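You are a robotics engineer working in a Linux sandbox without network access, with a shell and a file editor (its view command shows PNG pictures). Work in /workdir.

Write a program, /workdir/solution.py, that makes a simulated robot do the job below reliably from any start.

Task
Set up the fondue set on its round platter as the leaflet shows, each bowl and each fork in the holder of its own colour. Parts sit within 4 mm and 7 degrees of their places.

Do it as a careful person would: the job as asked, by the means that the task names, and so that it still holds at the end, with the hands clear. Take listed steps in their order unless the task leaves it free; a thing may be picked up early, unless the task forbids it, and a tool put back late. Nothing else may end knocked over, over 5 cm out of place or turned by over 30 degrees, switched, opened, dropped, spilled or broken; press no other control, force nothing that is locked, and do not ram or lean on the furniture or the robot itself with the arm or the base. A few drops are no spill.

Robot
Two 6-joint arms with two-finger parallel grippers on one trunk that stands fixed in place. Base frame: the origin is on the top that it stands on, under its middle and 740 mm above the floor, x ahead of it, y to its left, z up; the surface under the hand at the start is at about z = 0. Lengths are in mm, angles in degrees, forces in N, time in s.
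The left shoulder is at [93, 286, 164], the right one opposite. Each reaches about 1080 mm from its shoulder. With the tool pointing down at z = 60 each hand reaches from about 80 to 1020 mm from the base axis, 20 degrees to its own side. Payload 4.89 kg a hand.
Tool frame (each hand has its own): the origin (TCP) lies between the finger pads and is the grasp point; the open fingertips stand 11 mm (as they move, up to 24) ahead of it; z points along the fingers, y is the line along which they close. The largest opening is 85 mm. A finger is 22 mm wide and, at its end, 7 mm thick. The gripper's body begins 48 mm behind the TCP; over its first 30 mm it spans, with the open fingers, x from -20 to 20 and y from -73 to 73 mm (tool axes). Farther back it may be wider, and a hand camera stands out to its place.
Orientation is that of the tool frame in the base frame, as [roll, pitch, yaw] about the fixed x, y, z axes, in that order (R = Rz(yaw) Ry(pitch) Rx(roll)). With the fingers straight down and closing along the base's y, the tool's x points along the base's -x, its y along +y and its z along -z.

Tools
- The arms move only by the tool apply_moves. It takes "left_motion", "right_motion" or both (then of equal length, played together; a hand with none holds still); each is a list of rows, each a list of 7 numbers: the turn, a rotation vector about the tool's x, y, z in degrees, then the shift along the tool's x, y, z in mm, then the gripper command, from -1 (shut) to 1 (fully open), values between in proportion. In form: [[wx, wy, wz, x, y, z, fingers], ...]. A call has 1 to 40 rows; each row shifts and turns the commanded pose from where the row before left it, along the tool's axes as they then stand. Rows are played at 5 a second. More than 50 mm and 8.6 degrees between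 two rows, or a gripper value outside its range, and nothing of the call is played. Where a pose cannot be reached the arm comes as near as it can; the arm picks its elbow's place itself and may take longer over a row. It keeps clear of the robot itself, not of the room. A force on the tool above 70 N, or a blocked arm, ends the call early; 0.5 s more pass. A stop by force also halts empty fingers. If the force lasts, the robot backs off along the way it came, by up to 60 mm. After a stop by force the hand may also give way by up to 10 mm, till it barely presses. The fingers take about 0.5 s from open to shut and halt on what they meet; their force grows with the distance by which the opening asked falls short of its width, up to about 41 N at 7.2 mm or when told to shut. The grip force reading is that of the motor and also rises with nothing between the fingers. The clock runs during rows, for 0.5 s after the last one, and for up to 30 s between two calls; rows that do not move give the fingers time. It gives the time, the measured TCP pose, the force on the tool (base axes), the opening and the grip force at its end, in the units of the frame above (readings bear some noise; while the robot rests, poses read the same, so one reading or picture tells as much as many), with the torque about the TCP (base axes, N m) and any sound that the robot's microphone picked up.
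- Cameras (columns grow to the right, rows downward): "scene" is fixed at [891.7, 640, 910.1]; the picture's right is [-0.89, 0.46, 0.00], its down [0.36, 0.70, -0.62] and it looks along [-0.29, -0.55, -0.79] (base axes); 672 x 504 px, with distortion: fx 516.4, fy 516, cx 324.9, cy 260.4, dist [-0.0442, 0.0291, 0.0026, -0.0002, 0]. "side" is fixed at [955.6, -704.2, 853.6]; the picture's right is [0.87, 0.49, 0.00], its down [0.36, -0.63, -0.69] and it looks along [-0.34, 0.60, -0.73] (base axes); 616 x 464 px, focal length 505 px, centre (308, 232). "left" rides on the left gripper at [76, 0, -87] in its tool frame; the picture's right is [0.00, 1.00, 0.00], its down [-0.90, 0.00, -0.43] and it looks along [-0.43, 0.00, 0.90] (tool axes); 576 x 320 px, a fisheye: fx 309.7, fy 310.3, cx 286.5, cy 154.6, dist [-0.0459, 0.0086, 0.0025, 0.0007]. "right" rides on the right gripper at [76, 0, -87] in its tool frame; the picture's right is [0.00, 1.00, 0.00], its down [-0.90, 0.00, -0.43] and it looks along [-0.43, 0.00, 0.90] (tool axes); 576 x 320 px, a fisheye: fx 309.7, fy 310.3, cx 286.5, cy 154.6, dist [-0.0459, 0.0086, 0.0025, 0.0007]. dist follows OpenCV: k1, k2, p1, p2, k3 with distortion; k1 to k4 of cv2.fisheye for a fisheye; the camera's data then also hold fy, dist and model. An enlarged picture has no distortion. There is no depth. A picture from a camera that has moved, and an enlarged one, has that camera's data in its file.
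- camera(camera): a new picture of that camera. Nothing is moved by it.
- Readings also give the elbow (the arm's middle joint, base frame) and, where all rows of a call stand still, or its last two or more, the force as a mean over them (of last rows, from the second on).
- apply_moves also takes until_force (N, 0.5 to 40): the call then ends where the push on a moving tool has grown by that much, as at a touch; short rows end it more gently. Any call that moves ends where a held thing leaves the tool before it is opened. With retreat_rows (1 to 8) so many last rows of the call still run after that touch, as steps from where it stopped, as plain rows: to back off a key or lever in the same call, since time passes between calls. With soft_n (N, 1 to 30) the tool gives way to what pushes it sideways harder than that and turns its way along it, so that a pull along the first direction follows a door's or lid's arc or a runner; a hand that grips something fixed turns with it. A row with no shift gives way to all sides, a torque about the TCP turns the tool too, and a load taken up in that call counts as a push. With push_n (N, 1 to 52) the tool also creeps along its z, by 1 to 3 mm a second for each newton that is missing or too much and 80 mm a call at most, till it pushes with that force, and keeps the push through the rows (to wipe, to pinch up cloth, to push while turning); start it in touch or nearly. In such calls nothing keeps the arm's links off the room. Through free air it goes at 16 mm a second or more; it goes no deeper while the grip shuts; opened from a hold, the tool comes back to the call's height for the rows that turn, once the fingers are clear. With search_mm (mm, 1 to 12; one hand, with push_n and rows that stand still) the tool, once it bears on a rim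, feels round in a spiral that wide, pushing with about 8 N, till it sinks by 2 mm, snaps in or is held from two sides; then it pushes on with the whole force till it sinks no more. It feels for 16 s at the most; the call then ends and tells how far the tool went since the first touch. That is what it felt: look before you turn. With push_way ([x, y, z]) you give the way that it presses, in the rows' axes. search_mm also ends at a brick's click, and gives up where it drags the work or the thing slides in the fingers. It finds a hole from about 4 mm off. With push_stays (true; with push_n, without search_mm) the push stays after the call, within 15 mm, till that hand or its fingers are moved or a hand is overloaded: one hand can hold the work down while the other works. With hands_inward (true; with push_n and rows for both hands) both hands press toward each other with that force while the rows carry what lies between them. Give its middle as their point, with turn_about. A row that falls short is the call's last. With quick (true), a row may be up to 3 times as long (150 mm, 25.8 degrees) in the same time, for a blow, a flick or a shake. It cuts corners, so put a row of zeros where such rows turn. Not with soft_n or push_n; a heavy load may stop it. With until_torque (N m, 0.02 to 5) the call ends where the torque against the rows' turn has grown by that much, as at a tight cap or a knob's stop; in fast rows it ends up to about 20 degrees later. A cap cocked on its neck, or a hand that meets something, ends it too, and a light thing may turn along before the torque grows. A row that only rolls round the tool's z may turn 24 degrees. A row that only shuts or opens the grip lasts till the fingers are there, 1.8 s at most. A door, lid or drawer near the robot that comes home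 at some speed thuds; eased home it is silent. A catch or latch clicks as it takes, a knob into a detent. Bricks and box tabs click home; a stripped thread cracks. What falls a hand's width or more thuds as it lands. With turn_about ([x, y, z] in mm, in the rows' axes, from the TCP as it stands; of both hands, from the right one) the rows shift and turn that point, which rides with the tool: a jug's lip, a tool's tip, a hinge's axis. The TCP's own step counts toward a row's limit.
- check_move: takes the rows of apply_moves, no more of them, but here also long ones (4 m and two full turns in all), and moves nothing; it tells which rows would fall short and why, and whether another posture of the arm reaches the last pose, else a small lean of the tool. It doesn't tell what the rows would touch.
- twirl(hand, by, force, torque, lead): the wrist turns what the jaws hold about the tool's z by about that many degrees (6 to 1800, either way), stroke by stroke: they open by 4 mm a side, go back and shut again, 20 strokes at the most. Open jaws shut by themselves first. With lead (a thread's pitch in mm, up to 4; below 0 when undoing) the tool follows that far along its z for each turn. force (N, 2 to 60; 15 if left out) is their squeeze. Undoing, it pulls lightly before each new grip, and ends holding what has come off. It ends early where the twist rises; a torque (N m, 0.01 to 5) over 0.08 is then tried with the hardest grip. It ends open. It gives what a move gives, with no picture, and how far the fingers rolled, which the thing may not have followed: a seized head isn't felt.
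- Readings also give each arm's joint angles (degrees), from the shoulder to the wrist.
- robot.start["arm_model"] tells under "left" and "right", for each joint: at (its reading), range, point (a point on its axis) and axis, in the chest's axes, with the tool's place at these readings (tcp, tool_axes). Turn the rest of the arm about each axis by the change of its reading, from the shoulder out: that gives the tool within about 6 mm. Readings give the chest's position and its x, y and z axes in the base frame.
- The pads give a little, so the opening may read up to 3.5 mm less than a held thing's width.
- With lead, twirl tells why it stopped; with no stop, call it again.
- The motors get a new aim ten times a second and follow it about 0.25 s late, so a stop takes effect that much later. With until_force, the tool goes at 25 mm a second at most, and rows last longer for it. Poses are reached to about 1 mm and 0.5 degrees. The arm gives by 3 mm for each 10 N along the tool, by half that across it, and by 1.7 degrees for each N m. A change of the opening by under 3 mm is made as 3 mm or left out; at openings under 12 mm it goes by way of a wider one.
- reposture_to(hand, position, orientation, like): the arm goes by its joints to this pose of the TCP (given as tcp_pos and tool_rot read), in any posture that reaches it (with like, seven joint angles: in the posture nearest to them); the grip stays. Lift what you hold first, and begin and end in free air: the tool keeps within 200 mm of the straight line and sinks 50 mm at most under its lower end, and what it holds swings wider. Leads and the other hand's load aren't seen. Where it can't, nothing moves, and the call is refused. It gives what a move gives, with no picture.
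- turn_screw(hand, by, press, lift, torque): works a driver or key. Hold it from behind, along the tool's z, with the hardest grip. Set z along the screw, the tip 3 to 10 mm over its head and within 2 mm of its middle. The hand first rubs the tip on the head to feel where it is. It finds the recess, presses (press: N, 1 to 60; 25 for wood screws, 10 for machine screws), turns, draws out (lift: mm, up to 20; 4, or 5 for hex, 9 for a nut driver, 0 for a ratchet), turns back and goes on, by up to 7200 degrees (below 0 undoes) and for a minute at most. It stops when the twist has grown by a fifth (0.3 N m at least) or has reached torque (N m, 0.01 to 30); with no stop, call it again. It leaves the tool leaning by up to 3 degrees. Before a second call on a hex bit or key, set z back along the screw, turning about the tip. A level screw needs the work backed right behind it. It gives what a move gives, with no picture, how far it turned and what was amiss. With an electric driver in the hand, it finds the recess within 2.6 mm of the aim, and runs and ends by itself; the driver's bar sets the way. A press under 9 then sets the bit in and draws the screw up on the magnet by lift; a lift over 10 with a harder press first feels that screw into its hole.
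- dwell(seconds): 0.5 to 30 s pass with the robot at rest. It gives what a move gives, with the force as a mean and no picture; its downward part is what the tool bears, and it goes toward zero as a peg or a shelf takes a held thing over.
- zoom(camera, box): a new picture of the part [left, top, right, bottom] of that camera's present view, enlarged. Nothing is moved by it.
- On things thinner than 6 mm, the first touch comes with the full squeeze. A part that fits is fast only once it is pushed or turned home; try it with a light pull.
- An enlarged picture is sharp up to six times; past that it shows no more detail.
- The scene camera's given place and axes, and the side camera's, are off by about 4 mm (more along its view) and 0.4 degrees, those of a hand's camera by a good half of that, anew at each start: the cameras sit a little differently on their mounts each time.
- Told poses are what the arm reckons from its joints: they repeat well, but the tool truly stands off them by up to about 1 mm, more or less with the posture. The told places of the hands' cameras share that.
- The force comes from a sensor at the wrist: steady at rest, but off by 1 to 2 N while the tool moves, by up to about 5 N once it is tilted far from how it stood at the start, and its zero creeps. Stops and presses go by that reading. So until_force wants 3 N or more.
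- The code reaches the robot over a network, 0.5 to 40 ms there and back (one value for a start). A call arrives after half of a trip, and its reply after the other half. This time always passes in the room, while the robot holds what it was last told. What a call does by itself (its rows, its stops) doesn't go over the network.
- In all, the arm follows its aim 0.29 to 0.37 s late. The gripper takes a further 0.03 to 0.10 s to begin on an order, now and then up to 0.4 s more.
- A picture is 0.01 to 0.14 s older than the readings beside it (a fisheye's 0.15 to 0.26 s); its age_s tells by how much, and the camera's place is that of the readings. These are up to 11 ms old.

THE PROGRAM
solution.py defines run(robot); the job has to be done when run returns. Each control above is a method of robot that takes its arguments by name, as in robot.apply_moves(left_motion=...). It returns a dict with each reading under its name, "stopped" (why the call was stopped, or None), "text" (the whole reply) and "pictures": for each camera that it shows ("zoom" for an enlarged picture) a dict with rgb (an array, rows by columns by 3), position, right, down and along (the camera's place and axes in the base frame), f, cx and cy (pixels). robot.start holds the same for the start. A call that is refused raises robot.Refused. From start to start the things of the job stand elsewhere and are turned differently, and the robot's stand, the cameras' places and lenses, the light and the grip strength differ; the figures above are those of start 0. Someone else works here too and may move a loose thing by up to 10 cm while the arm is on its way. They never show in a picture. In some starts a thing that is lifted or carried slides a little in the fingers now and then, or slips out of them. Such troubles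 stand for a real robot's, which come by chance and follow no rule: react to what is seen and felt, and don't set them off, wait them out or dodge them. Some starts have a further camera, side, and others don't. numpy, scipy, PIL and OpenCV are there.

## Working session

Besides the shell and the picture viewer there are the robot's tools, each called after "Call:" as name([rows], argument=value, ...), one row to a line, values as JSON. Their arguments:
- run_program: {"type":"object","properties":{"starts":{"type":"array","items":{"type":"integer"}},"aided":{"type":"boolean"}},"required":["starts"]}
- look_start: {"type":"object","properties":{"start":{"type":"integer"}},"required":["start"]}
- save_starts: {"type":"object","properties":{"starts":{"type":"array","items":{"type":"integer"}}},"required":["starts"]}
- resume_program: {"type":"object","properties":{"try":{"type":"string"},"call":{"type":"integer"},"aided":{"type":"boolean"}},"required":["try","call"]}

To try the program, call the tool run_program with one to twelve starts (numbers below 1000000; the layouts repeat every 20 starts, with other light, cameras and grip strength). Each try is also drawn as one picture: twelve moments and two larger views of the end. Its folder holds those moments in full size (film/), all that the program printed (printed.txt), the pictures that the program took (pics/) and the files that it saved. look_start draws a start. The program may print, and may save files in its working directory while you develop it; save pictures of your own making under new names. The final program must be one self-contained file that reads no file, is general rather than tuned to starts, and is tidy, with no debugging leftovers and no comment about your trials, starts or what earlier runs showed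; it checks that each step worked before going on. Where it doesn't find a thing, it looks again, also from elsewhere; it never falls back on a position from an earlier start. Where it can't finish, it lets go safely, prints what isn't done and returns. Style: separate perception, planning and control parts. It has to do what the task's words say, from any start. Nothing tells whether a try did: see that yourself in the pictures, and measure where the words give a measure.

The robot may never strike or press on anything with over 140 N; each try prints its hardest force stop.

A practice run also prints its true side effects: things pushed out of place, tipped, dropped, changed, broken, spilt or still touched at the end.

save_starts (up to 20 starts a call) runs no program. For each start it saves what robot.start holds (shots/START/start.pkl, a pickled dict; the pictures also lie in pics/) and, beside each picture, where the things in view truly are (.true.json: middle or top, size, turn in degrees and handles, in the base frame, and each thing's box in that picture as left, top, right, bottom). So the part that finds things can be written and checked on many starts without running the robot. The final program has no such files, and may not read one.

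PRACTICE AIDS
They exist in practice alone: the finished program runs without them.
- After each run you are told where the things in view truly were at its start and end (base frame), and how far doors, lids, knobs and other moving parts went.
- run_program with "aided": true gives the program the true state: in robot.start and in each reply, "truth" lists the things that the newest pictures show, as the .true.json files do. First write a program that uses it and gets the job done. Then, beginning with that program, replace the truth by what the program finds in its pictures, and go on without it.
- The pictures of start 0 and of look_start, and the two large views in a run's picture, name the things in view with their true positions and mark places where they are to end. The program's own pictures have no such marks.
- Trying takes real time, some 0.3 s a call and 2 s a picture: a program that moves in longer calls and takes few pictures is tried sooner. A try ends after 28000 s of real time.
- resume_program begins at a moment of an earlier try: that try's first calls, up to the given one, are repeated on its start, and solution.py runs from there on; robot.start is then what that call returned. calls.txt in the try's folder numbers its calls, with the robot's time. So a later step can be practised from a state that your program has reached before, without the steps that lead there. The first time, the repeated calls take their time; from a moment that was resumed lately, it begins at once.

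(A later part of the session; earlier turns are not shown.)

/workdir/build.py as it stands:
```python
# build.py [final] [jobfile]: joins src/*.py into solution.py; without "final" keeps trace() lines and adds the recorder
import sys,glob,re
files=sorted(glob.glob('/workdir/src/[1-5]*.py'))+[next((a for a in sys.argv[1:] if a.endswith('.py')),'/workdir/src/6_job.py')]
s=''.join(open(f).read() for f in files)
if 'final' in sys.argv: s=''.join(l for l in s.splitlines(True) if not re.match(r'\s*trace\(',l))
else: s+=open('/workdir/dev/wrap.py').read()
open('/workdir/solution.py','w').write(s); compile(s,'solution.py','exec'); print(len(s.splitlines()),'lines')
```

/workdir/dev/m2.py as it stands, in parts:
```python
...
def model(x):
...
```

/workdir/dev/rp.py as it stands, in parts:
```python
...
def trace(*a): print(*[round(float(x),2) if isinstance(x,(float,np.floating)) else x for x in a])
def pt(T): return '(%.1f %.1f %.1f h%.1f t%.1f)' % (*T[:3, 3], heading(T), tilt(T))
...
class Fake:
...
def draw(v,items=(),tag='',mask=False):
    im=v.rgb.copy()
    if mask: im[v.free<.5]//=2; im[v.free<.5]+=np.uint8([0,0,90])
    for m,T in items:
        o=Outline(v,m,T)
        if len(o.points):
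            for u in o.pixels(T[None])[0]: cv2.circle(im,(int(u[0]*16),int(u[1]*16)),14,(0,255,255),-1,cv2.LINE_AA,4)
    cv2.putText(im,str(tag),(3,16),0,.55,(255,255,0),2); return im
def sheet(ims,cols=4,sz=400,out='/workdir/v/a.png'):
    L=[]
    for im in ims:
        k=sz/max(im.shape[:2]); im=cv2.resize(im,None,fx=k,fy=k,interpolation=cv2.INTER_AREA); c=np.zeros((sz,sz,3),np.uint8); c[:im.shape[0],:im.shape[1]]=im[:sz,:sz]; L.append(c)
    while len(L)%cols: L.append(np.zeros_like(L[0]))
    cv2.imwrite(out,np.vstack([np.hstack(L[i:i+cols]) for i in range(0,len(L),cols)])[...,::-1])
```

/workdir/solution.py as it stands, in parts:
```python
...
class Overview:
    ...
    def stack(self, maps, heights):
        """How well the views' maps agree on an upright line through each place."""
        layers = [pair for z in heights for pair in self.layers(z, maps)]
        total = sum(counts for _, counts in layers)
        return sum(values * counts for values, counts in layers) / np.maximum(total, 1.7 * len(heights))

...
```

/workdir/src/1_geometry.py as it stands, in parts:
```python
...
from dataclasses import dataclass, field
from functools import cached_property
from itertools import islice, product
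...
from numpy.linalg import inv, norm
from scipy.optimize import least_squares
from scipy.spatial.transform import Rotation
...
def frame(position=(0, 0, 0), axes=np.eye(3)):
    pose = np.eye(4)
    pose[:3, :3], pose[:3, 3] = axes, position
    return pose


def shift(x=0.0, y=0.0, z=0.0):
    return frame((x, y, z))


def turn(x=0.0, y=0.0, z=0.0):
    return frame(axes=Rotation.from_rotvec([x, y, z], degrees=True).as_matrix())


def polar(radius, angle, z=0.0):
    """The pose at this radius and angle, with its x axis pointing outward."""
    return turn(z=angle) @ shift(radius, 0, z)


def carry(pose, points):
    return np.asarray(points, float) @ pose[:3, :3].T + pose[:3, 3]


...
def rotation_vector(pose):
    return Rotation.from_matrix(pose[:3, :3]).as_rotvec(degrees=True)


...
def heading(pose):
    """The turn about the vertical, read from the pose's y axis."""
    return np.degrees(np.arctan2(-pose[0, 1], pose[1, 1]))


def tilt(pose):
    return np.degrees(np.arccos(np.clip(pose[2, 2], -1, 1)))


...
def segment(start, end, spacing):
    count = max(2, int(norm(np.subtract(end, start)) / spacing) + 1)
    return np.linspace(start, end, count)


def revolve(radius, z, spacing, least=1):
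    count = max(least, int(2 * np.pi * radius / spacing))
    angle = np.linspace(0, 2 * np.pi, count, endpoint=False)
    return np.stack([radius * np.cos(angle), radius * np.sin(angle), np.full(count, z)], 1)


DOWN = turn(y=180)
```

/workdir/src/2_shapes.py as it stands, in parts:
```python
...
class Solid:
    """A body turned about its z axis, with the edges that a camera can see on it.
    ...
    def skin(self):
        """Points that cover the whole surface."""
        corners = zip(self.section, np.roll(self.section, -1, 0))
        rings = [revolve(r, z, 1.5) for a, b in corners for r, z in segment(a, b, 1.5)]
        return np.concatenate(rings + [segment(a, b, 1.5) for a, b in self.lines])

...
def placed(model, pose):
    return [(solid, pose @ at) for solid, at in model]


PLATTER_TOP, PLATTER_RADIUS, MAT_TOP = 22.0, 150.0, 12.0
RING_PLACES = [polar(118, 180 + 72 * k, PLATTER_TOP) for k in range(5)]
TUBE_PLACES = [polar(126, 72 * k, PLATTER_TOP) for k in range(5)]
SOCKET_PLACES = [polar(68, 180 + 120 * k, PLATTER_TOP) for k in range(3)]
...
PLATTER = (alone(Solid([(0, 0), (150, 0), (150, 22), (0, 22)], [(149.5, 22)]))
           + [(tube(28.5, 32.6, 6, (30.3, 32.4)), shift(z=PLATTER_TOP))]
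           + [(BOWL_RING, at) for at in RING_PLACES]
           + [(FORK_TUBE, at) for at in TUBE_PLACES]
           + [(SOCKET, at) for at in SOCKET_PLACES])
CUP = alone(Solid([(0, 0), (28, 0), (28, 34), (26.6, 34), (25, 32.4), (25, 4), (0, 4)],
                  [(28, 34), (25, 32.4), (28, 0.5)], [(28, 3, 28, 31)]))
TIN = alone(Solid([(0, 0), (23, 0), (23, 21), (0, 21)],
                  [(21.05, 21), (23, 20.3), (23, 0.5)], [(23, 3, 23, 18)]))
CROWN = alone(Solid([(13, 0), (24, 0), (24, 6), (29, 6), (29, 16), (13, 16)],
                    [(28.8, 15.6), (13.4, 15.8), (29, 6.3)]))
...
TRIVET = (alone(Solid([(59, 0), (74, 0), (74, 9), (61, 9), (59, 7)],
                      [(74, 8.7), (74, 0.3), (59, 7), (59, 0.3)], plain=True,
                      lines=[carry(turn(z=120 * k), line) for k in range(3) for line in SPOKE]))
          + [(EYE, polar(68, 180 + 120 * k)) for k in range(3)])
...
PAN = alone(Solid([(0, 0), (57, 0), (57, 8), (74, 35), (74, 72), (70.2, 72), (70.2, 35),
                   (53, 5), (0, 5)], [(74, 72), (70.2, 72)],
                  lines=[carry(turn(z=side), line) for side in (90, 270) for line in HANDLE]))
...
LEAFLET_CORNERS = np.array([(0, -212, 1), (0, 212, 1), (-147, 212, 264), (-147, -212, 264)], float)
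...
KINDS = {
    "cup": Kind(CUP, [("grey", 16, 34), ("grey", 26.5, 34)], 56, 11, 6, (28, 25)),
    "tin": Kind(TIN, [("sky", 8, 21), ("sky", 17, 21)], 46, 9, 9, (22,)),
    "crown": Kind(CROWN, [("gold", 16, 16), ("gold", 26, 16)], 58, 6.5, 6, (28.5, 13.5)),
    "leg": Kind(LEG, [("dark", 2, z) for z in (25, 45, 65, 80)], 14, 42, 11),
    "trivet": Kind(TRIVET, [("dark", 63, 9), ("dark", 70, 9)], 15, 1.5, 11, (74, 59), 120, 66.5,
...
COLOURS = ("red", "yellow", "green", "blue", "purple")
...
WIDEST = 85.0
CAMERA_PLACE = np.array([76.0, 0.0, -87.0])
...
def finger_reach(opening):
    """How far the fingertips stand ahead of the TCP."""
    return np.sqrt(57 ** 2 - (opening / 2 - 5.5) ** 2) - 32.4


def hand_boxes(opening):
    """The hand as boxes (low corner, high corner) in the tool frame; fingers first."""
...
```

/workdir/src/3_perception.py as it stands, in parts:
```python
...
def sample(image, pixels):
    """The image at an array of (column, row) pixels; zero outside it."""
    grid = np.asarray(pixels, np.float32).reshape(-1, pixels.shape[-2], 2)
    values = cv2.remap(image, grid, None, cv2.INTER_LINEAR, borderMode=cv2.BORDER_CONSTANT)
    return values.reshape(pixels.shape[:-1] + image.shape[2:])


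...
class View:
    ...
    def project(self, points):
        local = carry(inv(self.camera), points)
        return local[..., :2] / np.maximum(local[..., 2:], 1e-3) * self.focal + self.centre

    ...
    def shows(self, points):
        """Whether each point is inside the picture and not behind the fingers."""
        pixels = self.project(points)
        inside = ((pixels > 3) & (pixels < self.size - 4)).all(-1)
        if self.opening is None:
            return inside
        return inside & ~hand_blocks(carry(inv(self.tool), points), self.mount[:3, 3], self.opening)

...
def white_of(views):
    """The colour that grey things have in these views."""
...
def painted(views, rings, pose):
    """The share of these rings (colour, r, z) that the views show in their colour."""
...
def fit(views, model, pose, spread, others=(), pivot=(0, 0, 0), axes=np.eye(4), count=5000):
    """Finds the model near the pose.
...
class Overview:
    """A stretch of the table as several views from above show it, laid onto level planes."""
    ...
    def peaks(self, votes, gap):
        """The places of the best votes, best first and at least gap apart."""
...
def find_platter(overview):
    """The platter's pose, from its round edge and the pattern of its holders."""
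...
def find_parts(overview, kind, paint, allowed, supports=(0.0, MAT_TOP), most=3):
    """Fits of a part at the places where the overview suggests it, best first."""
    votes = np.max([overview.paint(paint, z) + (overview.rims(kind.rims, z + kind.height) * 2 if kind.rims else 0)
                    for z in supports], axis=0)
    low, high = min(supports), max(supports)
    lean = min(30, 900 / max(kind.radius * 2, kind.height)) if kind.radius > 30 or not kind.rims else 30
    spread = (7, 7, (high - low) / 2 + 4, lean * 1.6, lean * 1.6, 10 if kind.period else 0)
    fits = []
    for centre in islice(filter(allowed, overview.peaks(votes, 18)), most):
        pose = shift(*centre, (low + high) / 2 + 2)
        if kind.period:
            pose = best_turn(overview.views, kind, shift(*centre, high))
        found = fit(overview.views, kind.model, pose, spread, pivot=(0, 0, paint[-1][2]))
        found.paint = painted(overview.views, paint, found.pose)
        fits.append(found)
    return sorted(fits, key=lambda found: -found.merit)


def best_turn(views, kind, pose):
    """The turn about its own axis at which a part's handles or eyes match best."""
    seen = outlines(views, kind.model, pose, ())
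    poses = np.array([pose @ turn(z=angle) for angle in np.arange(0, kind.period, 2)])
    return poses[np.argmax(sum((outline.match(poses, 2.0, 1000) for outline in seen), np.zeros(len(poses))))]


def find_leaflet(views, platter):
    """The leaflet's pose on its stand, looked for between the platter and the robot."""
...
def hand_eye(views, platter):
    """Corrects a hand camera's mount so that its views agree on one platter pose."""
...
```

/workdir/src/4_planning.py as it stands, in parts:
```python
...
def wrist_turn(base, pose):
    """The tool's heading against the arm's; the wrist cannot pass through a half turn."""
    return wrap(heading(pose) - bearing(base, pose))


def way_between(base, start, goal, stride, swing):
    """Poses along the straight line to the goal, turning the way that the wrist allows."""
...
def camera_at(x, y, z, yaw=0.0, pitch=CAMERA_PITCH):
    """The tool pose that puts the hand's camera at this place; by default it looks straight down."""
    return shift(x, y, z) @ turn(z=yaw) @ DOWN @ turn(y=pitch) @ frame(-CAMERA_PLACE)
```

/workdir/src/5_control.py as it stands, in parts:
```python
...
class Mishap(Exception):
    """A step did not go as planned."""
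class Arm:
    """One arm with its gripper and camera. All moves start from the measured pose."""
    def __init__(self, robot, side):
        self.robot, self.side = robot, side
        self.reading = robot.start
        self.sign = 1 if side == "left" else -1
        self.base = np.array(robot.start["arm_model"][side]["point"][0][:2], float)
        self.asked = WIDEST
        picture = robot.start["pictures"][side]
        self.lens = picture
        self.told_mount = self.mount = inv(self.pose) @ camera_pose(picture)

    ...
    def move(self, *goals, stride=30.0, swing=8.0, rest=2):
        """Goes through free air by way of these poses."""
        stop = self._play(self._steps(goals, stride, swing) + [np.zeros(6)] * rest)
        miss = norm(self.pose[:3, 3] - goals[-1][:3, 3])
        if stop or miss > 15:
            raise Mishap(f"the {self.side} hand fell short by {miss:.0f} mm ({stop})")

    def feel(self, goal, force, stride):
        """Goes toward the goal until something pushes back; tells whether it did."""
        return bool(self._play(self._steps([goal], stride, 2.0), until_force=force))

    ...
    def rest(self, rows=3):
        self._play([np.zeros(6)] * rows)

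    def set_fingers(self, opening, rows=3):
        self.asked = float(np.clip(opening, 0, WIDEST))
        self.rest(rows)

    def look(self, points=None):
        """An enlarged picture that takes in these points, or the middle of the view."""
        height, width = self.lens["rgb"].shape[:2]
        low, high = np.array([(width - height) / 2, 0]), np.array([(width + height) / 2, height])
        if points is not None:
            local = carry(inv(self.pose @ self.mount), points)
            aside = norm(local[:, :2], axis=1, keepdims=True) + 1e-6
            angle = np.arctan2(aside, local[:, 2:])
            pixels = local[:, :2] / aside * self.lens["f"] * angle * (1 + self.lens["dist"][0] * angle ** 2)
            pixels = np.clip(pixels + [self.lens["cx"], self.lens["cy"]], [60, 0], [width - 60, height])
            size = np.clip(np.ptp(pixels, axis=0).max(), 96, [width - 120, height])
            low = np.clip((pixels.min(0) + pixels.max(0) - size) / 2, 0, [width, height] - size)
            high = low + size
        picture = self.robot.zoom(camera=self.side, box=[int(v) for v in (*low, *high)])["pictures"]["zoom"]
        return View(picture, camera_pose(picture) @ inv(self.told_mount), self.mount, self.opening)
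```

```bash
cd /workdir && cat >> src/4_planning.py <<'E'
def wrist(base, tool):
    """The arm's last two joints behind the tool, their common axis, and the reach left over."""
    centre = carry(tool, (0, 0, -242))
    x, y = centre[:2] - base
    side = np.sign(base[1])
    angle = np.arctan2(y, x) + side * np.arcsin(133 / max(np.hypot(x, y), 134))
    ahead, across = np.array([np.cos(angle), np.sin(angle), 0]), np.array([-np.sin(angle), np.cos(angle), 0])
    outward = np.cross(tool[:3, 2], across)
    joint = centre - 100 * outward / max(norm(outward), 1e-6)
    spare = 820 - np.hypot((joint[:2] - base) @ ahead[:2], joint[2] - 164)
    return centre, joint, side * across, spare


def within_reach(base, tool):
    return wrist(base, tool)[3] > 12 and abs(wrist_turn(base, tool)) < 148


def box_points(low, high, spacing):
    grid = np.stack(np.meshgrid(*(segment(a, b, spacing) for a, b in zip(low, high))), -1).reshape(-1, 3)
    faces = (grid == low) | (grid == high)
    return grid[faces[:, 2] & (grid[:, 2] > low[2]) | faces[:, :2].all(1)]


@lru_cache(maxsize=None)
def hand_points(opening):
    return np.concatenate([box_points(low, high, 4 if high[2] > -45 else 8)
                           for low, high in hand_boxes(min(opening, WIDEST))])


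WRIST_BALL = np.concatenate([revolve(48 * np.sin(a), -48 * np.cos(a), 18) for a in np.linspace(0, 1.6, 5)])


def arm_points(base, tool, opening):
    """Points on the underside of the hand and the wrist."""
    centre, joint, across, _ = wrist(base, tool)
    spine = np.vstack([segment(centre, joint, 30), segment(joint - 20 * across, joint + 150 * across, 30)])
    return np.vstack([carry(tool, hand_points(round(opening))), (spine[:, None] + WRIST_BALL).reshape(-1, 3)])


class Terrain:
    """The height of everything on the table, grown by several margins."""
    CELL, LOW, SIZE = 2.0, np.array([0.0, -900.0]), np.array([550, 900])
    PENALTIES = {1: 1000.0, 4: 30.0, 8: 8.0, 14: 2.0}
    TRAVEL = 22

    def __init__(self, points):
        heights = np.full(self.SIZE, -100, np.float32)
        np.maximum.at(heights, self._cells(points), points[:, 2])
        self.levels = {}
        for margin in (*self.PENALTIES, self.TRAVEL):
            size = 2 * int(margin / self.CELL) + 1
            disc = cv2.getStructuringElement(cv2.MORPH_ELLIPSE, (size, size))
            self.levels[margin] = cv2.dilate(heights, disc) + margin

    def _cells(self, points):
        return tuple(np.clip((points[:, :2] - self.LOW) / self.CELL, 0, self.SIZE - 1).astype(int).T)

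    def crowding(self, points):
        """A cost for coming near things; 1000 or more for touching them or the table."""
        cells = self._cells(points)
        counts = [(self.levels[margin][cells] > points[:, 2]).sum() for margin in self.PENALTIES]
        return (sum(penalty * (1 + count / 100) for penalty, count in zip(self.PENALTIES.values(), counts) if count)
                + 1000 * (points[:, 2].min() < 0.5))

    def lift(self, points, margin=TRAVEL):
        """How much higher the points have to be to pass over everything."""
        floor = np.maximum(self.levels[margin][self._cells(points)], MAT_TOP + margin)
        return max(0.0, float((floor - points[:, 2]).max()))


def route(terrain, base, start, goal, opening, load=np.zeros((0, 3))):
    """Poses that lead up from the start, over or round what is in the way, and down to the goal."""
    def profile(corners):
        poses = [start] + [pose for a, b in zip(corners, corners[1:]) for pose in way_between(base, a, b, 20, 7)]
        lifts = [terrain.lift(np.vstack([arm_points(base, pose, opening), carry(pose, load)])) for pose in poses]
        need = np.pad([pose[2, 3] for pose in poses] + np.array(lifts), 1, "edge")
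        need = np.max([need[:-2], need[1:-1], need[2:]], axis=0)
        need = np.minimum(np.maximum.accumulate(need), np.maximum.accumulate(need[::-1])[::-1])
        poses = [shift(z=z - pose[2, 3]) @ pose for z, pose in zip(need, poses)]
        short = max(0.0, 10 - min(wrist(base, pose)[3] for pose in poses))
        return 20 * len(poses) + 3 * need.max() + 100 * short, short, poses

    ways = [profile([start, goal])]
    if ways[0][1] or max(pose[2, 3] for pose in ways[0][2]) > max(start[2, 3], goal[2, 3]) + 110:
        line = way_between(base, start, goal, 20, 7)
        along = np.arctan2(*(goal - start)[1::-1, 3])
        for share, aside in product((0.3, 0.55, 0.8), (-200, -130, -70, 70, 130, 200)):
            via = shift(-aside * np.sin(along), aside * np.cos(along)) @ line[int(share * len(line))]
            ways.append(profile([start, via, goal]))
    poses = min(ways, key=lambda way: way[0])[2]
    return [poses[0], *poses, poses[-1], goal]


def grips(kind):
    """The tool poses, in the part's frame, by which it can be held, with a cost for each."""
    reach = finger_reach(kind.width)
    if kind.wall:
        return [(polar(kind.wall, spot, kind.tips + reach) @ turn(z=side) @ DOWN, 0.0)
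                for spot, side in product(kind.spots, (90, 270))]
    leans = (0, -10, 10, -20, 20, -30, 30) if kind.height > 30 else (0,)
    return [(turn(z=spot) @ shift(z=kind.tips + 8) @ DOWN @ turn(y=lean) @ shift(z=8 - reach), (lean / 7) ** 2)
            for spot, lean in product(kind.spots, leans)]


def posture_cost(terrain, base, tool, opening, rise):
    if not (within_reach(base, tool) and within_reach(base, shift(z=rise) @ tool)):
        return np.inf
    return terrain.crowding(arm_points(base, tool, opening)) + (wrist_turn(base, tool) / 120) ** 2


def choose_spin(terrain, base, kind, seat, held):
    """The turn about its axis in which a held part is best set down, and its cost."""
    spins = np.arange(0, 360, kind.period or 15)
    costs = [posture_cost(terrain, base, seat @ turn(z=spin) @ inv(held), kind.width + RELEASE, kind.depth + HOVER)
             for spin in spins]
    return spins[np.argmin(costs)], min(costs)


def choose_grip(source, target, base, kind, pose, seat):
    """The grip that leaves the hand most room both where the part lies and where it goes."""
    picks = [(cost + 60 * (pose @ grip)[2, 1] ** 2 * 10
              + posture_cost(source, base, pose @ grip, kind.width + APPROACH, 80), index, grip)
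             for index, (grip, cost) in enumerate(grips(kind))]
    best_cost, best = 1000.0, None
    for cost, _, grip in sorted(picks)[:40]:
        if cost < best_cost:
            cost += choose_spin(target, base, kind, seat, inv(grip))[1]
            if cost < best_cost:
                best_cost, best = cost, grip
    return best, best_cost


APPROACH, RELEASE, HOVER = 16.0, 8.0, 18.0


E
sed -i 's/from functools import cached_property/from functools import cached_property, lru_cache/' src/1_geometry.py
cat > src/6_job.py <<'E'
# =============================================================================
# The job
# =============================================================================

@dataclass(eq=False)
class Part:
    """A part of the set. Its seat is given in the platter's frame, and so is its pose once it is fitted."""
    sort: str
    seat: np.ndarray
    colour: str = ""
    holder: "Part" = None
    pose: np.ndarray = None
    fitted: bool = False

    @property
    def name(self):
        return f"{self.colour} {self.sort}".strip()

    @property
    def kind(self):
        return KINDS[self.sort]

    @property
    def paint(self):
        return [(colour or self.colour, r, z) for colour, r, z in self.kind.paint]


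def parts_list(ring_colours, tube_colours):
    """The parts in the leaflet's order."""
    cup = Part("cup", shift(z=PLATTER_TOP))
    trivet = Part("trivet", shift(z=104))
    pan = Part("pan", shift(z=108), holder=trivet)
    return ([cup, Part("tin", shift(z=26), holder=cup), Part("crown", shift(z=50), holder=cup)]
            + [Part("leg", at @ shift(z=1)) for at in SOCKET_PLACES] + [trivet]
            + [Part("bowl", at, colour) for at, colour in zip(RING_PLACES, ring_colours)]
            + [pan, Part("guard", shift(z=173), holder=pan)]
            + [Part("fork", at, colour) for at, colour in zip(TUBE_PLACES, tube_colours)])


def holder_colours(views, platter, places, r, z):
    shares = [[painted(views, [(colour, r, z)], platter @ at) for colour in COLOURS] for at in places]
    return [COLOURS[index] for index in linear_sum_assignment(shares, maximize=True)[1]]


STANDS = {"leg": Solid([(0, 0), (11, 0), (11, 12), (0, 12)]), "fork": Solid([(0, 0), (14, 0), (14, 70), (0, 70)])}


class Scene:
    """What is known of the table."""

    def __init__(self):
        self.platter, self.parts, self.fixtures = None, [], [np.zeros((0, 3))]

    def pose_of(self, part):
        return self.platter @ part.pose if part.fitted else part.pose

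    def seat_of(self, part):
        """The part's seat, centred on the part that carries it."""
        offset = part.holder.pose[:2, 3] if part.holder else (0, 0)
        return self.platter @ shift(*offset) @ part.seat

    def assembly(self):
        """The platter with the parts fitted so far, as one model."""
        return PLATTER + [each for part in self.parts if part.fitted and part.sort != "fork"
                          for each in placed(part.kind.model, part.pose)]

    def solids(self, *without):
        known = [(PLATTER, self.platter)] if self.platter is not None else []
        known += [(part.kind.model, self.pose_of(part)) for part in self.parts
                  if part.pose is not None and part not in without]
        return [each for model, pose in known for each in placed(model, pose)]

    def terrain(self, *without):
        return Terrain(np.vstack([carry(at, solid.skin) for solid, at in self.solids(*without)] + self.fixtures))

    def is_vacant(self, place, part):
        """Whether a loose part may stand at this place on the table."""
        taken = [(self.platter, PLATTER_RADIUS)] + [(self.pose_of(other), other.kind.radius) for other in self.parts
                                                    if other.pose is not None and other is not part]
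        return all(norm(place - pose[:2, 3]) > radius + part.kind.radius / 2 for pose, radius in taken)


def surroundings(kind, pose, margin):
    """Points that enclose a part, to aim a picture at."""
    reach = kind.radius * (1.25 if kind.period else 1) + margin
    return carry(pose, np.vstack([revolve(reach, z, reach / 2) for z in (0, kind.height)]))


class Job:
    SURVEY = ((520, 410, 20), (400, 410, 25), (400, 150, 25), (520, 150, 20), (630, 150, 12), (630, 410, 12))

    def __init__(self, robot):
        self.arms = [Arm(robot, side) for side in ("left", "right")]
        self.scene = Scene()

    # ---- getting about

    def park(self, arm):
        if not arm.parked:
            arm.move(shift(z=max(0, 330 - arm.pose[2, 3])) @ arm.pose, rest=0)
            arm.move(camera_at(450, 480 * arm.sign, 470), rest=0)
            arm.parked = True

    def take_turn(self, arm):
        for other in self.arms:
            if other is not arm:
                self.park(other)
        arm.parked = False

    def travel(self, arm, goal, terrain, load=np.zeros((0, 3))):
        arm.move(*route(terrain, arm.base, arm.pose, goal, max(arm.opening, arm.asked), load))

    def clear_of(self, arm, tool, terrain, opening):
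        return shift(z=terrain.lift(arm_points(arm.base, tool, opening), 14)) @ tool

    # ---- looking round

    def survey(self):
        scene, views = self.scene, {}
        for arm in self.arms:
            self.take_turn(arm)
            views[arm] = []
            for x, y, pitch in self.SURVEY:
                arm.move(camera_at(x, y * arm.sign, 470, pitch=pitch))
                views[arm].append(arm.look())
            arm.white = white_of(views[arm])
        everything = [view for arm in self.arms for view in views[arm]]
        overview = Overview(everything, (230, -620), (820, 620))
        scene.platter = find_platter(overview)
        if scene.platter is None:
            raise Mishap("the platter was not found")
        for arm in self.arms:
            close = self.calibrate(arm)
            for view in views[arm]:
                view.mount, view.white = arm.mount, arm.white
        scene.parts = parts_list(holder_colours(close, scene.platter, RING_PLACES, 27.2, 6),
                                 holder_colours(close, scene.platter, TUBE_PLACES, 8.7, 60))
        leaflet = find_leaflet(everything, scene.platter)
        if leaflet:
            a, b, c, d = carry(leaflet.pose, LEAFLET_CORNERS)
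            scene.fixtures += [segment(start, end, 1.5) for start, end in zip(segment(a, d, 3), segment(b, c, 3))]
        overview = Overview(everything, (230, -620), (820, 620))
        for part in sorted(scene.parts, key=lambda part: (part.sort == "cup", -part.kind.radius)):
            fits = find_parts(overview, part.kind, part.paint, lambda place: scene.is_vacant(place, part))
            if fits and fits[0].score > 0.2 and fits[0].paint > 0.4:
                part.pose = fits[0].pose
                trace("found", part.name, pt(part.pose), fits[0].score, fits[0].paint)
                if part.sort in STANDS:
                    stand = STANDS[part.sort]
                    scene.fixtures.append(stand.skin + [*carry(part.pose, (0, 0, stand.height / 2))[:2], MAT_TOP])

    def calibrate(self, arm):
        """Finds where the hand's camera really sits, from views of the platter with the hand turned."""
        self.take_turn(arm)
        x, y = self.scene.platter[:2, 3]
        for height in (260, 280):
            views = []
            for tool in [camera_at(x - 40, y, height + 160, pitch=18)] + [
                    shift(x, y, height) @ turn(z=yaw) @ DOWN @ shift(x=50) for yaw in (-90, 0, 90)]:
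                arm.move(tool)
                views.append(arm.look())
            solved = hand_eye(views, self.scene.platter)
            if solved:
                arm.mount, self.scene.platter = solved
                trace("calibrated", arm.side, pt(solved[0]), pt(solved[1]))
                return views
        raise Mishap(f"the {arm.side} camera could not be calibrated")

    # ---- one part

    def arm_for(self, part):
        return min(self.arms, key=lambda arm: norm(self.scene.pose_of(part)[:2, 3] - arm.base))

    def plan_grip(self, arm, part):
        scene = self.scene
        grip, cost = choose_grip(scene.terrain(part), scene.terrain(part, part.holder), arm.base,
                                 part.kind, part.pose, scene.seat_of(part))
        if grip is None:
            raise Mishap("there is no room to take hold of it")
        trace("grip", part.name, pt(part.pose @ grip @ DOWN), cost)
        return grip

    def inspect(self, arm, part, grip):
        """Looks at a loose part from the side and from over its grip; ends hovering there."""
        kind, terrain = part.kind, self.scene.terrain()
        gap = kind.height - kind.tips + 20 + 0.5 * kind.radius
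        hover = self.clear_of(arm, part.pose @ shift(z=gap) @ grip, terrain, arm.asked)
        drop = carry(hover, CAMERA_PLACE)[2] - carry(part.pose, (0, 0, kind.height))[2] + 40
        middle = carry(inv(hover), part.pose[:3, 3])[1]
        sides = [self.clear_of(arm, shift(z=40) @ hover @ shift(-15, middle + side * 0.45 * drop), terrain, arm.asked)
                 for side in (-1, 1)]
        aside = min(sides, key=lambda pose: pose[2, 3] + 0.1 * norm(pose[:2, 3] - arm.base)
                    + 1000 * (not within_reach(arm.base, pose)))
        views = []
        for tool in (aside, hover):
            self.travel(arm, tool, terrain)
            views.append(arm.look(surroundings(kind, part.pose, 12)))
        pivot, spin = (0, 0, kind.paint[-1][2]), 8 if kind.period else 0
        lean = 20 if kind.radius < 30 and kind.rims else 6
        found = fit(views, kind.model, part.pose, (8, 8, 8, lean, lean, spin), self.scene.solids(part), pivot, count=9000)
        trace("inspect", part.name, pt(found.pose), np.array(found.scores) * 100, painted(views, part.paint, found.pose))
        if tilt(found.pose) < 3 and part.sort != "fork":
            level = shift(*carry(found.pose, pivot)) @ turn(z=heading(found.pose)) @ frame(np.negative(pivot))
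            found = fit(views, kind.model, level, (1.5, 1.5, 2, 0, 0, spin / 4), self.scene.solids(part), pivot, count=500)
            trace("  level", pt(found.pose), np.array(found.scores) * 100)
        if len(found.scores) < 2 or min(found.scores) < 0.2:
            raise Mishap("it is not where it was seen")
        return found.pose

    def pick(self, arm, part):
        """Takes the part up; returns its pose in the tool frame."""
        kind = part.kind
        arm.asked = min(WIDEST, kind.width + APPROACH)
        for _ in range(3):
            grip, expected = self.plan_grip(arm, part), part.pose
            part.pose = self.inspect(arm, part, grip)
            change = inv(expected) @ part.pose
            if norm(carry(change, grip[:3, 3]) - grip[:3, 3]) < 7 and tilt(change) < 6:
                break
        tool = part.pose @ grip
        arm.move(part.pose @ shift(z=kind.height - kind.tips + 6) @ grip)
        touched = arm.feel(tool, 6, 5)
        arm.rest()
        trace("at grip", touched, (inv(tool) @ arm.pose)[:3, 3], arm.force)
        if touched and norm(arm.pose[:3, 3] - tool[:3, 3]) > 3:
            raise Mishap("the fingers met something on the way down")
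        held = inv(arm.pose) @ part.pose
        arm.set_fingers(kind.width - 12, 4)
        trace("closed", arm.opening, arm.force)
        if abs(arm.opening - kind.width + 1) > 3.5:
            raise Mishap("the fingers did not close on it")
        rise = kind.depth + 18 if part.sort in STANDS else 20
        arm.move(part.pose @ shift(z=rise) @ inv(held), stride=10)
        trace("lifted", arm.opening, arm.force)
        return held

    def see_held(self, views, part, held):
        """The part's pose in the fingers, which it may have slid in."""
        kind, tool = part.kind, views[0].tool
        pivot = carry(inv(held), (0, 0, 12))
        still, slid = (fit(views, kind.model, tool @ held, spread, pivot=pivot, axes=tool)
                       for spread in ((1.2, 0.8, 1.5, 2 if kind.wall else 0.5, 1, 1.5 * bool(kind.wall)),
                                      (6, 1, 14, 4 if kind.wall else 1, 12, 3 * bool(kind.wall))))
        for found in (still, slid):
            change = inv(tool) @ found.pose @ inv(held)
            trace("  held", change[:3, 3], rotation_vector(change), found.score)
        return inv(tool) @ (slid if slid.score > still.score + 0.04 else still).pose

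    def see_platter(self, views, others=()):
        found = fit(views, self.scene.assembly(), self.scene.platter, (6, 6, 3, 0, 0, 3), others)
        trace("  platter", pt(found.pose), np.array(found.scores) * 100)
        if found.score < 0.2:
            raise Mishap("the platter is not where it was seen")
        self.scene.platter = found.pose

    def seat(self, arm, part, held):
        scene, kind = self.scene, part.kind
        spin, cost = choose_spin(scene.terrain(part, part.holder), arm.base, kind, scene.seat_of(part), held)

        def tool(height):
            return shift(z=height) @ scene.seat_of(part) @ turn(z=spin) @ inv(held)

        trace("seat", pt(tool(0) @ DOWN), cost)
        load = carry(held, np.vstack([carry(at, solid.skin[::7]) for solid, at in kind.model]))
        self.travel(arm, tool(kind.depth + HOVER), scene.terrain(part), load)
        trace("hover", arm.opening, arm.force)
        if abs(arm.opening - kind.width + 1) > 3.5:
            raise Mishap("it slipped out of the fingers")
        near = np.vstack([surroundings(kind, arm.pose @ held, 10), surroundings(kind, scene.seat_of(part), 10)])
        views = [arm.look(), arm.look(near)]
        held = self.see_held(views[::-1], part, held)
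        self.see_platter(views, placed(kind.model, views[1].tool @ held))
        arm.move(tool(kind.depth + 4), stride=10)
        trace("above", (inv(tool(kind.depth + 4)) @ arm.pose)[:3, 3], arm.force)
        touched = arm.feel(tool(-4 if part.sort != "tin" else 20), 5, 1.5 if kind.depth < 20 else 4)
        local = inv(scene.seat_of(part)) @ arm.pose @ held
        trace("touch", touched, pt(local), arm.force)
        arm.set_fingers(kind.width + RELEASE)
        trace("open", pt(inv(scene.seat_of(part)) @ arm.pose @ held), arm.force)
        part.pose, part.fitted = inv(scene.platter) @ scene.seat_of(part) @ turn(z=spin), True
        arm.move(shift(z=kind.height - kind.tips + 25 + 0.5 * kind.radius) @ arm.pose, stride=15)

    def verify(self, arm, part):
        scene, kind = self.scene, part.kind
        arm.set_fingers(WIDEST)
        views = [arm.look(), arm.look(surroundings(kind, scene.pose_of(part), 14))]
        part.fitted = False
        local, part.pose = part.pose, None
        self.see_platter(views, placed(kind.model, scene.platter @ local))
        pivot, spin = (0, 0, 0 if part.sort == "fork" else kind.paint[-1][2]), 5 if kind.period else 0
        lean = 8 if part.sort == "fork" else 0
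        seated, free = (fit(views[1:], kind.model, scene.platter @ local, spread, scene.solids(), pivot)
                        for spread in ((2.5, 2.5, 1, lean, lean, spin), (6, 6, 9, 12, 12, spin)))
        for found in (seated, free):
            trace("  verify", pt(inv(scene.platter @ local) @ found.pose), found.score, painted(views[1:], part.paint, found.pose))
        part.pose, part.fitted = inv(scene.platter) @ seated.pose, True

    def install(self, part):
        arm = self.arm_for(part)
        self.take_turn(arm)
        held = self.pick(arm, part)
        self.seat(arm, part, held)
        self.verify(arm, part)

    def run(self):
        self.survey()
        parts = self.scene.parts
        parts[-5:] = sorted(parts[-5:], key=lambda part: self.scene.seat_of(part)[1, 3])
        for part in parts:
            self.install(part)
        for arm in self.arms:
            self.park(arm)


def run(robot):
    Job(robot).run()
E
python3 - <<'E'
s=open('/workdir/src/1_geometry.py').read().replace('import least_squares','import least_squares, linear_sum_assignment'); open('/workdir/src/1_geometry.py','w').write(s)
s=open('/workdir/src/5_control.py').read().replace("        self.asked = WIDEST\n","        self.asked, self.parked, self.white = WIDEST, False, (200, 200, 200)\n").replace("self.mount, self.opening)","self.mount, self.opening, self.white)"); open('/workdir/src/5_control.py','w').write(s)
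s=open('/workdir/src/3_perception.py').read()
a=s.index("    low, high = min(supports)"); b=s.index("def best_turn")
s=s[:a]+'''    low, high = min(supports), max(supports)
    lean = 35 if kind.rims and kind.radius < 30 else 9
    rise, spin, pivot = (high - low) / 2 + 4, 10 if kind.period else 0, (0, 0, paint[-1][2])
    fits = []
    for centre in islice(filter(allowed, overview.peaks(votes, 18)), most):
        pose = shift(*centre, (low + high) / 2 + 2)
        if kind.period:
            pose = best_turn(overview.views, kind, shift(*centre, high))
        level, leaning = (fit(overview.views, kind.model, pose, (7, 7, rise, each, each, spin), pivot=pivot)
                          for each in (0, lean))
        found = leaning if leaning.score > level.score + 0.03 else level
        found.paint = painted(overview.views, paint, found.pose)
        fits.append(found)
    return sorted(fits, key=lambda found: -found.merit)


'''+s[b:]
open('/workdir/src/3_perception.py','w').write(s)
E
python3 build.py && cat > /tmp/t.py <<'E'
exec(open('/workdir/dev/rp.py').read())
base=np.array([60.,420]); print(wrist(base,shift(536.7,398.5,272.8)@DOWN), wrist(base*[1,-1],shift(547.3,-122.9,309.8)@DOWN), wrist(base,camera_at(680,140,480))[3])
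print(len(hand_points(70)),len(arm_points(base,shift(536.7,398.5,272.8)@DOWN,70)),[len(k.model[0][0].skin) for k in KINDS.values()],len(PLATTER[0][0].skin))
sc=Scene(); sc.platter=shift(530,5); sc.parts=parts_list(COLOURS,COLOURS); p=sc.parts[7]; p.pose=shift(600,300,12)
t0=time.time(); T=sc.terrain(p); print(time.time()-t0); print(choose_grip(T,T,base,p.kind,p.pose,sc.seat_of(p)),time.time()-t0)
r=route(T,base,shift(600,300,50)@DOWN,shift(430,0,60)@DOWN,60); print([pt(x) for x in r[::3]],time.time()-t0)
E
python3 /tmp/t.py
```

```text
1325 lines
(array([536.7, 398.5, 514.8]), array([439.5 , 374.98, 514.8 ]), array([-0.24,  0.97,  0.  ]), np.float64(318.580271497216)) (array([ 547.3, -122.9,  551.8]), array([ 452.14, -153.63,  551.8 ]), array([ 0.31, -0.95, -0.  ]), np.float64(222.14825315366318)) -23.909546480578342
1001 1501 [7104, 2983, 3961, 1867, 9582, 6626, 38317, 20743, 2413] 72797
0.037375450134277344
(array([[-0.97,  0.26,  0.  , -0.  ],
       [ 0.26,  0.97, -0.  ,  0.  ],
       [-0.  ,  0.  , -1.  , 36.18],
       [ 0.  ,  0.  ,  0.  ,  1.  ]]), np.float64(2.501955259975199)) 0.3440513610839844
['(600.0 300.0 53.1 h-0.0 t180.0)', '(581.1 266.7 53.1 h0.0 t180.0)', '(552.8 216.7 87.1 h0.0 t180.0)', '(524.4 166.7 123.1 h0.0 t180.0)', '(496.1 116.7 123.1 h0.0 t180.0)', '(467.8 66.7 123.1 h0.0 t180.0)', '(439.4 16.7 123.1 h0.0 t180.0)', '(430.0 0.0 60.0 h-0.0 t180.0)'] 0.35039472579956055
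```

Call:
run_program(starts=[0], aided=true)

```text
start 0: the program ran to its end; ended at 168 s after 86 calls; force stops 0; side effects: none; picture: runs/010_start0/film.png
truly, at the start (base frame, mm): fondue platter middle [537.0, 6.0, 41.0], turned 89.0 degrees; burner cup middle [423.0, -208.0, 29.0], turned 90.0 degrees; fuel gel tin middle [510.0, -205.0, 23.0], turned 90.0 degrees; burner crown middle [677.0, -428.0, 20.0], turned 150.0 degrees; trivet leg middle [680.0, 292.0, 59.0], turned 90.0 degrees; trivet leg middle [680.0, 338.0, 59.0], turned 90.0 degrees; trivet leg middle [680.0, 384.0, 59.0], turned 90.0 degrees; trivet ring middle [633.0, -255.0, 17.0], turned 90.0 degrees; fondue pan middle [475.0, -365.0, 48.0], turned 135.0 degrees; splash guard middle [465.0, 355.0, 25.0], turned 90.0 degrees; sauce bowl middle [507.0, 214.0, 30.0], turned 90.0 degrees; fondue fork middle [629.0, 442.0, 119.0], turned 90.0 degrees; sauce bowl middle [614.0, 351.0, 30.0], turned -41.0 degrees; fondue fork middle [553.0, 442.0, 119.0], turned 90.0 degrees; sauce bowl middle [680.0, 214.0, 30.0], turned 90.0 degrees; fondue fork middle [705.0, 442.0, 119.0], turned 90.0 degrees
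truly, at the end (base frame, mm): fondue platter middle [537.0, 6.0, 41.0], turned 89.0 degrees; burner cup middle [538.0, 5.0, 39.0], turned 88.0 degrees; fuel gel tin middle [538.0, 4.0, 37.0], turned 105.0 degrees; burner crown middle [677.0, -428.0, 20.0], turned 150.0 degrees; trivet leg middle [680.0, 292.0, 59.0], turned 90.0 degrees; trivet leg middle [680.0, 338.0, 59.0], turned 90.0 degrees; trivet leg middle [680.0, 384.0, 59.0], turned 90.0 degrees; trivet ring middle [633.0, -255.0, 17.0], turned 90.0 degrees; fondue pan middle [475.0, -365.0, 48.0], turned 135.0 degrees; splash guard middle [465.0, 355.0, 25.0], turned 90.0 degrees; sauce bowl middle [507.0, 214.0, 30.0], turned 90.0 degrees; fondue fork middle [629.0, 442.0, 119.0], turned 90.0 degrees; sauce bowl middle [614.0, 351.0, 30.0], turned -41.0 degrees; fondue fork middle [553.0, 442.0, 119.0], turned 90.0 degrees; sauce bowl middle [680.0, 214.0, 30.0], turned 90.0 degrees; fondue fork middle [705.0, 442.0, 119.0], turned 90.0 degrees
Traceback (most recent call last):
  File "solution.py", line 1323, in run
    try: _run(_REC[0])
         ~~~~^^^^^^^^^
  File "solution.py", line 1296, in run
    Job(robot).run()
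    ~~~~~~~~~~~~~~^^
  File "solution.py", line 1290, in run
    self.install(part)
    ~~~~~~~~~~~~^^^^^^
  File "solution.py", line 1279, in install
    arm = self.arm_for(part)
  File "solution.py", line 1152, in arm_for
    return min(self.arms, key=lambda arm: norm(self.scene.pose_of(part)[:2, 3] - arm.base))
  File "solution.py", line 1152, in <lambda>
    return min(self.arms, key=lambda arm: norm(self.scene.pose_of(part)[:2, 3] - arm.base))
                                               ~~~~~~~~~~~~~~~~~~~~~~~~^^^^^^^
TypeError: 'NoneType' object is not subscriptable
calls 86 sim 167.7 cpu 52
```

```bash
cd /workdir && cat $(ls -d runs/*_start0 | tail -1)/trace.txt | cut -c1-150 | head -150
```

```text
[38 t58] calibrated left (76.1 2.8 -86.9 h90.4 t25.5) (537.3 6.9 0.0 h-1.2 t0.0)
[48 t80] calibrated right (75.1 2.6 -83.8 h90.9 t25.7) (537.6 6.4 0.0 h-1.8 t0.0)
[48 t80] found guard (465.3 356.1 10.5 h0.0 t0.0) 0.37 1.0
[48 t80] found trivet (638.1 -256.1 15.1 h-0.5 t0.0) 0.29 0.58
[48 t80] found pan (476.9 -363.9 11.6 h-2.2 t0.0) 0.31 0.61
[48 t80] found red bowl (507.4 215.5 11.8 h-0.0 t0.0) 0.44 0.93
[48 t80] found yellow bowl (614.6 352.3 11.8 h0.0 t0.0) 0.49 0.97
[48 t80] found green bowl (680.6 215.3 12.0 h0.0 t0.0) 0.45 0.93
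[48 t80] found blue bowl (420.1 215.3 12.5 h0.0 t0.0) 0.49 0.92
[48 t80] found purple bowl (593.3 215.2 12.2 h-0.0 t0.0) 0.42 0.91
[48 t80] found tin (511.9 -203.2 8.9 h0.0 t0.0) 0.33 0.8
[48 t80] found leg (680.6 292.7 12.5 h0.0 t0.0) 0.59 0.58
[48 t80] found leg (681.3 384.8 12.1 h-0.0 t0.0) 0.56 0.62
[48 t80] found leg (680.9 338.6 11.4 h0.0 t0.0) 0.56 0.49
[48 t80] found green fork (698.1 444.9 4.8 h-0.0 t5.1) 0.31 0.98
[48 t80] found blue fork (583.3 442.5 10.7 h0.0 t4.6) 0.29 0.99
[48 t80] found purple fork (659.0 447.7 10.9 h-0.1 t5.0) 0.28 0.99
[48 t80] found red fork (627.8 442.7 10.6 h0.0 t2.9) 0.33 0.99
[48 t80] found yellow fork (544.2 443.4 11.3 h-0.0 t5.0) 0.31 0.99
[48 t80] found cup (427.1 -205.7 10.9 h0.0 t0.0) 0.3 0.99
[48 t80] grip cup (427.1 -205.7 41.9 h60.0 t0.0) 13.42
[52 t117] inspect cup (422.9 -208.5 12.0 h-0.0 t0.6) [41.4 43.9] 0.95
[52 t117]   level (423.1 -208.6 12.0 h-0.0 t0.0) [40.1 44.3]
[55 t122] at grip False [0.3 0.3 0.3] [-0.1  0.4  0.8]
[56 t124] closed 55.9 [-0.2 -0.1  1.1]
[57 t125] lifted 55.9 [-0.1  0.  -0.7]
[57 t125] seat (537.2 6.3 52.7 h57.9 t0.1) 13.28
[58 t130] hover 55.9 [-0.5  0.1  0. ]
[60 t130]   held [-1.4  0.1  0.3] [ 0. -0. -0.] 0.44
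[60 t130]   held [-1.   0.2 -1.1] [ 0.1 -1.   0. ] 0.44
[60 t130]   platter (536.8 6.3 0.0 h-1.8 t0.0) [48.6 46.8]
[61 t132] above [ 0.1 -0.1 -0. ] [-0.3 -0.2  0.3]
[62 t135] touch True (0.6 0.1 -0.3 h0.3 t0.0) [-0.3 -0.5  1.1]
[63 t136] open (0.7 0.1 -0.3 h0.3 t0.0) [-0.7 -0.2  0.9]
[67 t140]   platter (536.9 6.2 0.0 h-1.8 t0.0) [42.4 43.6]
[67 t140]   verify (0.2 -0.8 0.0 h0.0 t0.0) 0.54 0.91
[67 t140]   verify (0.1 -1.1 0.2 h0.0 t0.4) 0.54 0.91
[67 t140] grip tin (511.9 -203.2 39.7 h30.0 t0.0) 2.64
[71 t147] inspect tin (509.6 -205.0 11.3 h0.0 t2.3) [66.1 57.2] 0.99
[71 t147]   level (510.5 -204.6 11.6 h0.0 t0.0) [53.5 67.1]
[74 t151] at grip False [-0.   0.2  0.4] [-0.4  0.2  0.9]
[75 t153] closed 45.1 [-0.4 -0.3  1.5]
[76 t155] lifted 45.1 [-0.5  0.  -0.6]
[76 t155] seat (537.0 5.5 56.5 h43.5 t0.0) 2.64
[77 t159] hover 45.1 [-0.6  0.   0.2]
[79 t159]   held [-0.6  0.1  0.4] [ 0.   0.2 -0. ] 0.64
[79 t159]   held [-0.8  0.1  0.6] [ 0.1  0.  -0. ] 0.64
[79 t159]   platter (537.2 6.3 -0.2 h-1.8 t0.0) [44.3 53.8]
[80 t161] above [-0.2  0.8 -8.4] [-6.2 -1.2 18.7]
[81 t162] touch False (-0.3 0.7 21.4 h15.0 t0.1) [-7.   0.  23.1]
[82 t164] open (-0.2 0.7 21.5 h15.0 t0.1) [-1.  -0.3  0.8]
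[86 t168]   platter (537.1 6.4 0.2 h-1.7 t0.0) [42.5 48.7]
[86 t168]   verify (0.3 -0.9 -0.2 h-0.0 t0.0) 0.72 0.98
[86 t168]   verify (0.5 -0.9 -0.7 h-0.0 t0.2) 0.73 0.98
Traceback (most recent call last):
  File "solution.py", line 1323, in run
    try: _run(_REC[0])
         ~~~~^^^^^^^^^
  File "solution.py", line 1296, in run
    Job(robot).run()
    ~~~~~~~~~~~~~~^^
  File "solution.py", line 1290, in run
    self.install(part)
    ~~~~~~~~~~~~^^^^^^
  File "solution.py", line 1279, in install
    arm = self.arm_for(part)
  File "solution.py", line 1152, in arm_for
    return min(self.arms, key=lambda arm: norm(self.scene.pose_of(part)[:2, 3] - arm.base))
  File "solution.py", line 1152, in <lambda>
    return min(self.arms, key=lambda arm: norm(self.scene.pose_of(part)[:2, 3] - arm.base))
                                               ~~~~~~~~~~~~~~~~~~~~~~~~^^^^^^^
TypeError: 'NoneType' object is not subscriptable
```

```bash
cd /workdir && cat >> dev/rp.py <<'E'
def replay(run,until=None):
    """replays the job on a recording; returns job, views (all looks in order, with .n), calls"""
    C=load(run); rb=Fake(C); job=Job(rb); V={}
    old=Arm.look
    def look(s,*a,**k):
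        v=old(s,*a,**k); v.n=rb.n; v.side=s.side; V[rb.n]=v; return v
    Arm.look=look
    try: (getattr(job,until) if until else job.run)()
    except (SystemExit,Exception) as e: print('replay ended:',repr(e))
    Arm.look=old
    return job,V,C
def cal_views(run):
    """views with calibrated mounts and white, without replaying the job"""
    C=load(run); V=views(C); ks=[k for k in V if V[k].side!='scene']; S=[V[k] for k in ks[:12]]
    pl=find_platter(Overview(S,(230,-620),(820,620))); P={}
    for h,a,b in(('left',0,12),('right',6,16)):
        m,P[h]=hand_eye([V[k] for k in ks[b:b+4]],pl); w=white_of(S[a:a+6])
        for v in V.values():
            if v.side==h: v.mount=m; v.white=w
    return V,P,C
E
cat > /tmp/t.py <<'E'
exec(open('/workdir/dev/rp.py').read())
V,P,C=cal_views('010'); S=list(V.values())[:12]
items=[(CROWN,shift(677,-428,12)),(TRIVET,shift(635.5,-255,12)),(CUP,shift(423,-208,12)),(PAN,shift(475,-365,12)@turn(z=45)),(TIN,shift(510,-205,12))]
for v in S[6:]:
    ring=carry(items[0][1],revolve(16,16,4)); 
    if v.shows(ring).mean()>.5: print(cv2.cvtColor(np.float32(np.median(sample(v.image,v.project(ring)),0)/v.white)[None,None],cv2.COLOR_RGB2HSV))
    ring=carry(items[1][1],revolve(66,9,4)); 
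    if v.shows(ring).mean()>.5: print('triv',cv2.cvtColor(np.float32(np.median(sample(v.image,v.project(ring))[v.shows(ring)],0)/v.white)[None,None],cv2.COLOR_RGB2HSV))
    print(v.white,[(np.round(f.pose[:2,3]-T[:2,3],1),round(f.score,2)) for m,T in items for f in [fit([v],m,T,(6,6,0,0,0,0))] if f.scores])
sheet([draw(v,items) for v in S[6:]],3,500)
E
python3 /tmp/t.py; sed -n 17,30p runs/010_start0/calls.txt | cut -c1-150
```

```text
[[[59.71  0.46  1.12]]]
triv [[[12.06  0.15  0.36]]]
[221.33 201.48 179.03] [(array([ 1.4, -1.7]), np.float64(0.56)), (array([ 2.9, -1.3]), np.float64(0.54)), (array([4.3, 1.6]), np.float64(0.33)), (array([2., 1.]), np.float64(0.61)), (array([3.6, 0.4]), np.float64(0.42))]
[221.33 201.48 179.03] [(array([ 2. , -3.9]), np.float64(0.53)), (array([ 2.7, -3.4]), np.float64(0.57)), (array([ 3.8, -0.6]), np.float64(0.34)), (array([ 1.7, -1.3]), np.float64(0.66))]
triv [[[14.47  0.18  0.36]]]
[221.33 201.48 179.03] [(array([-0.5, -2.9]), np.float64(0.53)), (array([ 0.2, -0.4]), np.float64(0.39)), (array([-1.9, -0.6]), np.float64(0.57)), (array([ 0.4, -1.3]), np.float64(0.39))]
[[[39.29  0.72  0.87]]]
triv [[[14.28  0.17  0.31]]]
[221.33 201.48 179.03] [(array([-2.4, -2.7]), np.float64(0.48)), (array([-1. , -1.2]), np.float64(0.54)), (array([-0.3,  1.1]), np.float64(0.35)), (array([-2.2,  0.8]), np.float64(0.6)), (array([-0.2, -1. ]), np.float64(0.44))]
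[[[39.07  0.7   0.81]]]
triv [[[17.94  0.23  0.31]]]
[221.33 201.48 179.03] [(array([-2.3, -0.1]), np.float64(0.53)), (array([-0.6,  1.4]), np.float64(0.54)), (array([-1.6,  3.1]), np.float64(0.66)), (array([0.3, 2.1]), np.float64(0.4))]
[[[56.63  0.51  1.07]]]
triv [[[14.06  0.17  0.34]]]
[221.33 201.48 179.03] [(array([1.1, 0.3]), np.float64(0.63)), (array([2.8, 0.7]), np.float64(0.54)), (array([1.6, 3. ]), np.float64(0.59)), (array([3.5, 2.5]), np.float64(0.42))]
17 23.5 s apply_moves
18 23.6 s zoom
19 25.7 s apply_moves
20 25.7 s zoom
21 28.6 s apply_moves
22 28.6 s zoom
23 30.7 s apply_moves
24 30.7 s zoom
25 32.8 s apply_moves
26 32.8 s zoom
27 35.7 s apply_moves
28 35.7 s zoom
29 40.5 s apply_moves
30 42.8 s apply_moves
```

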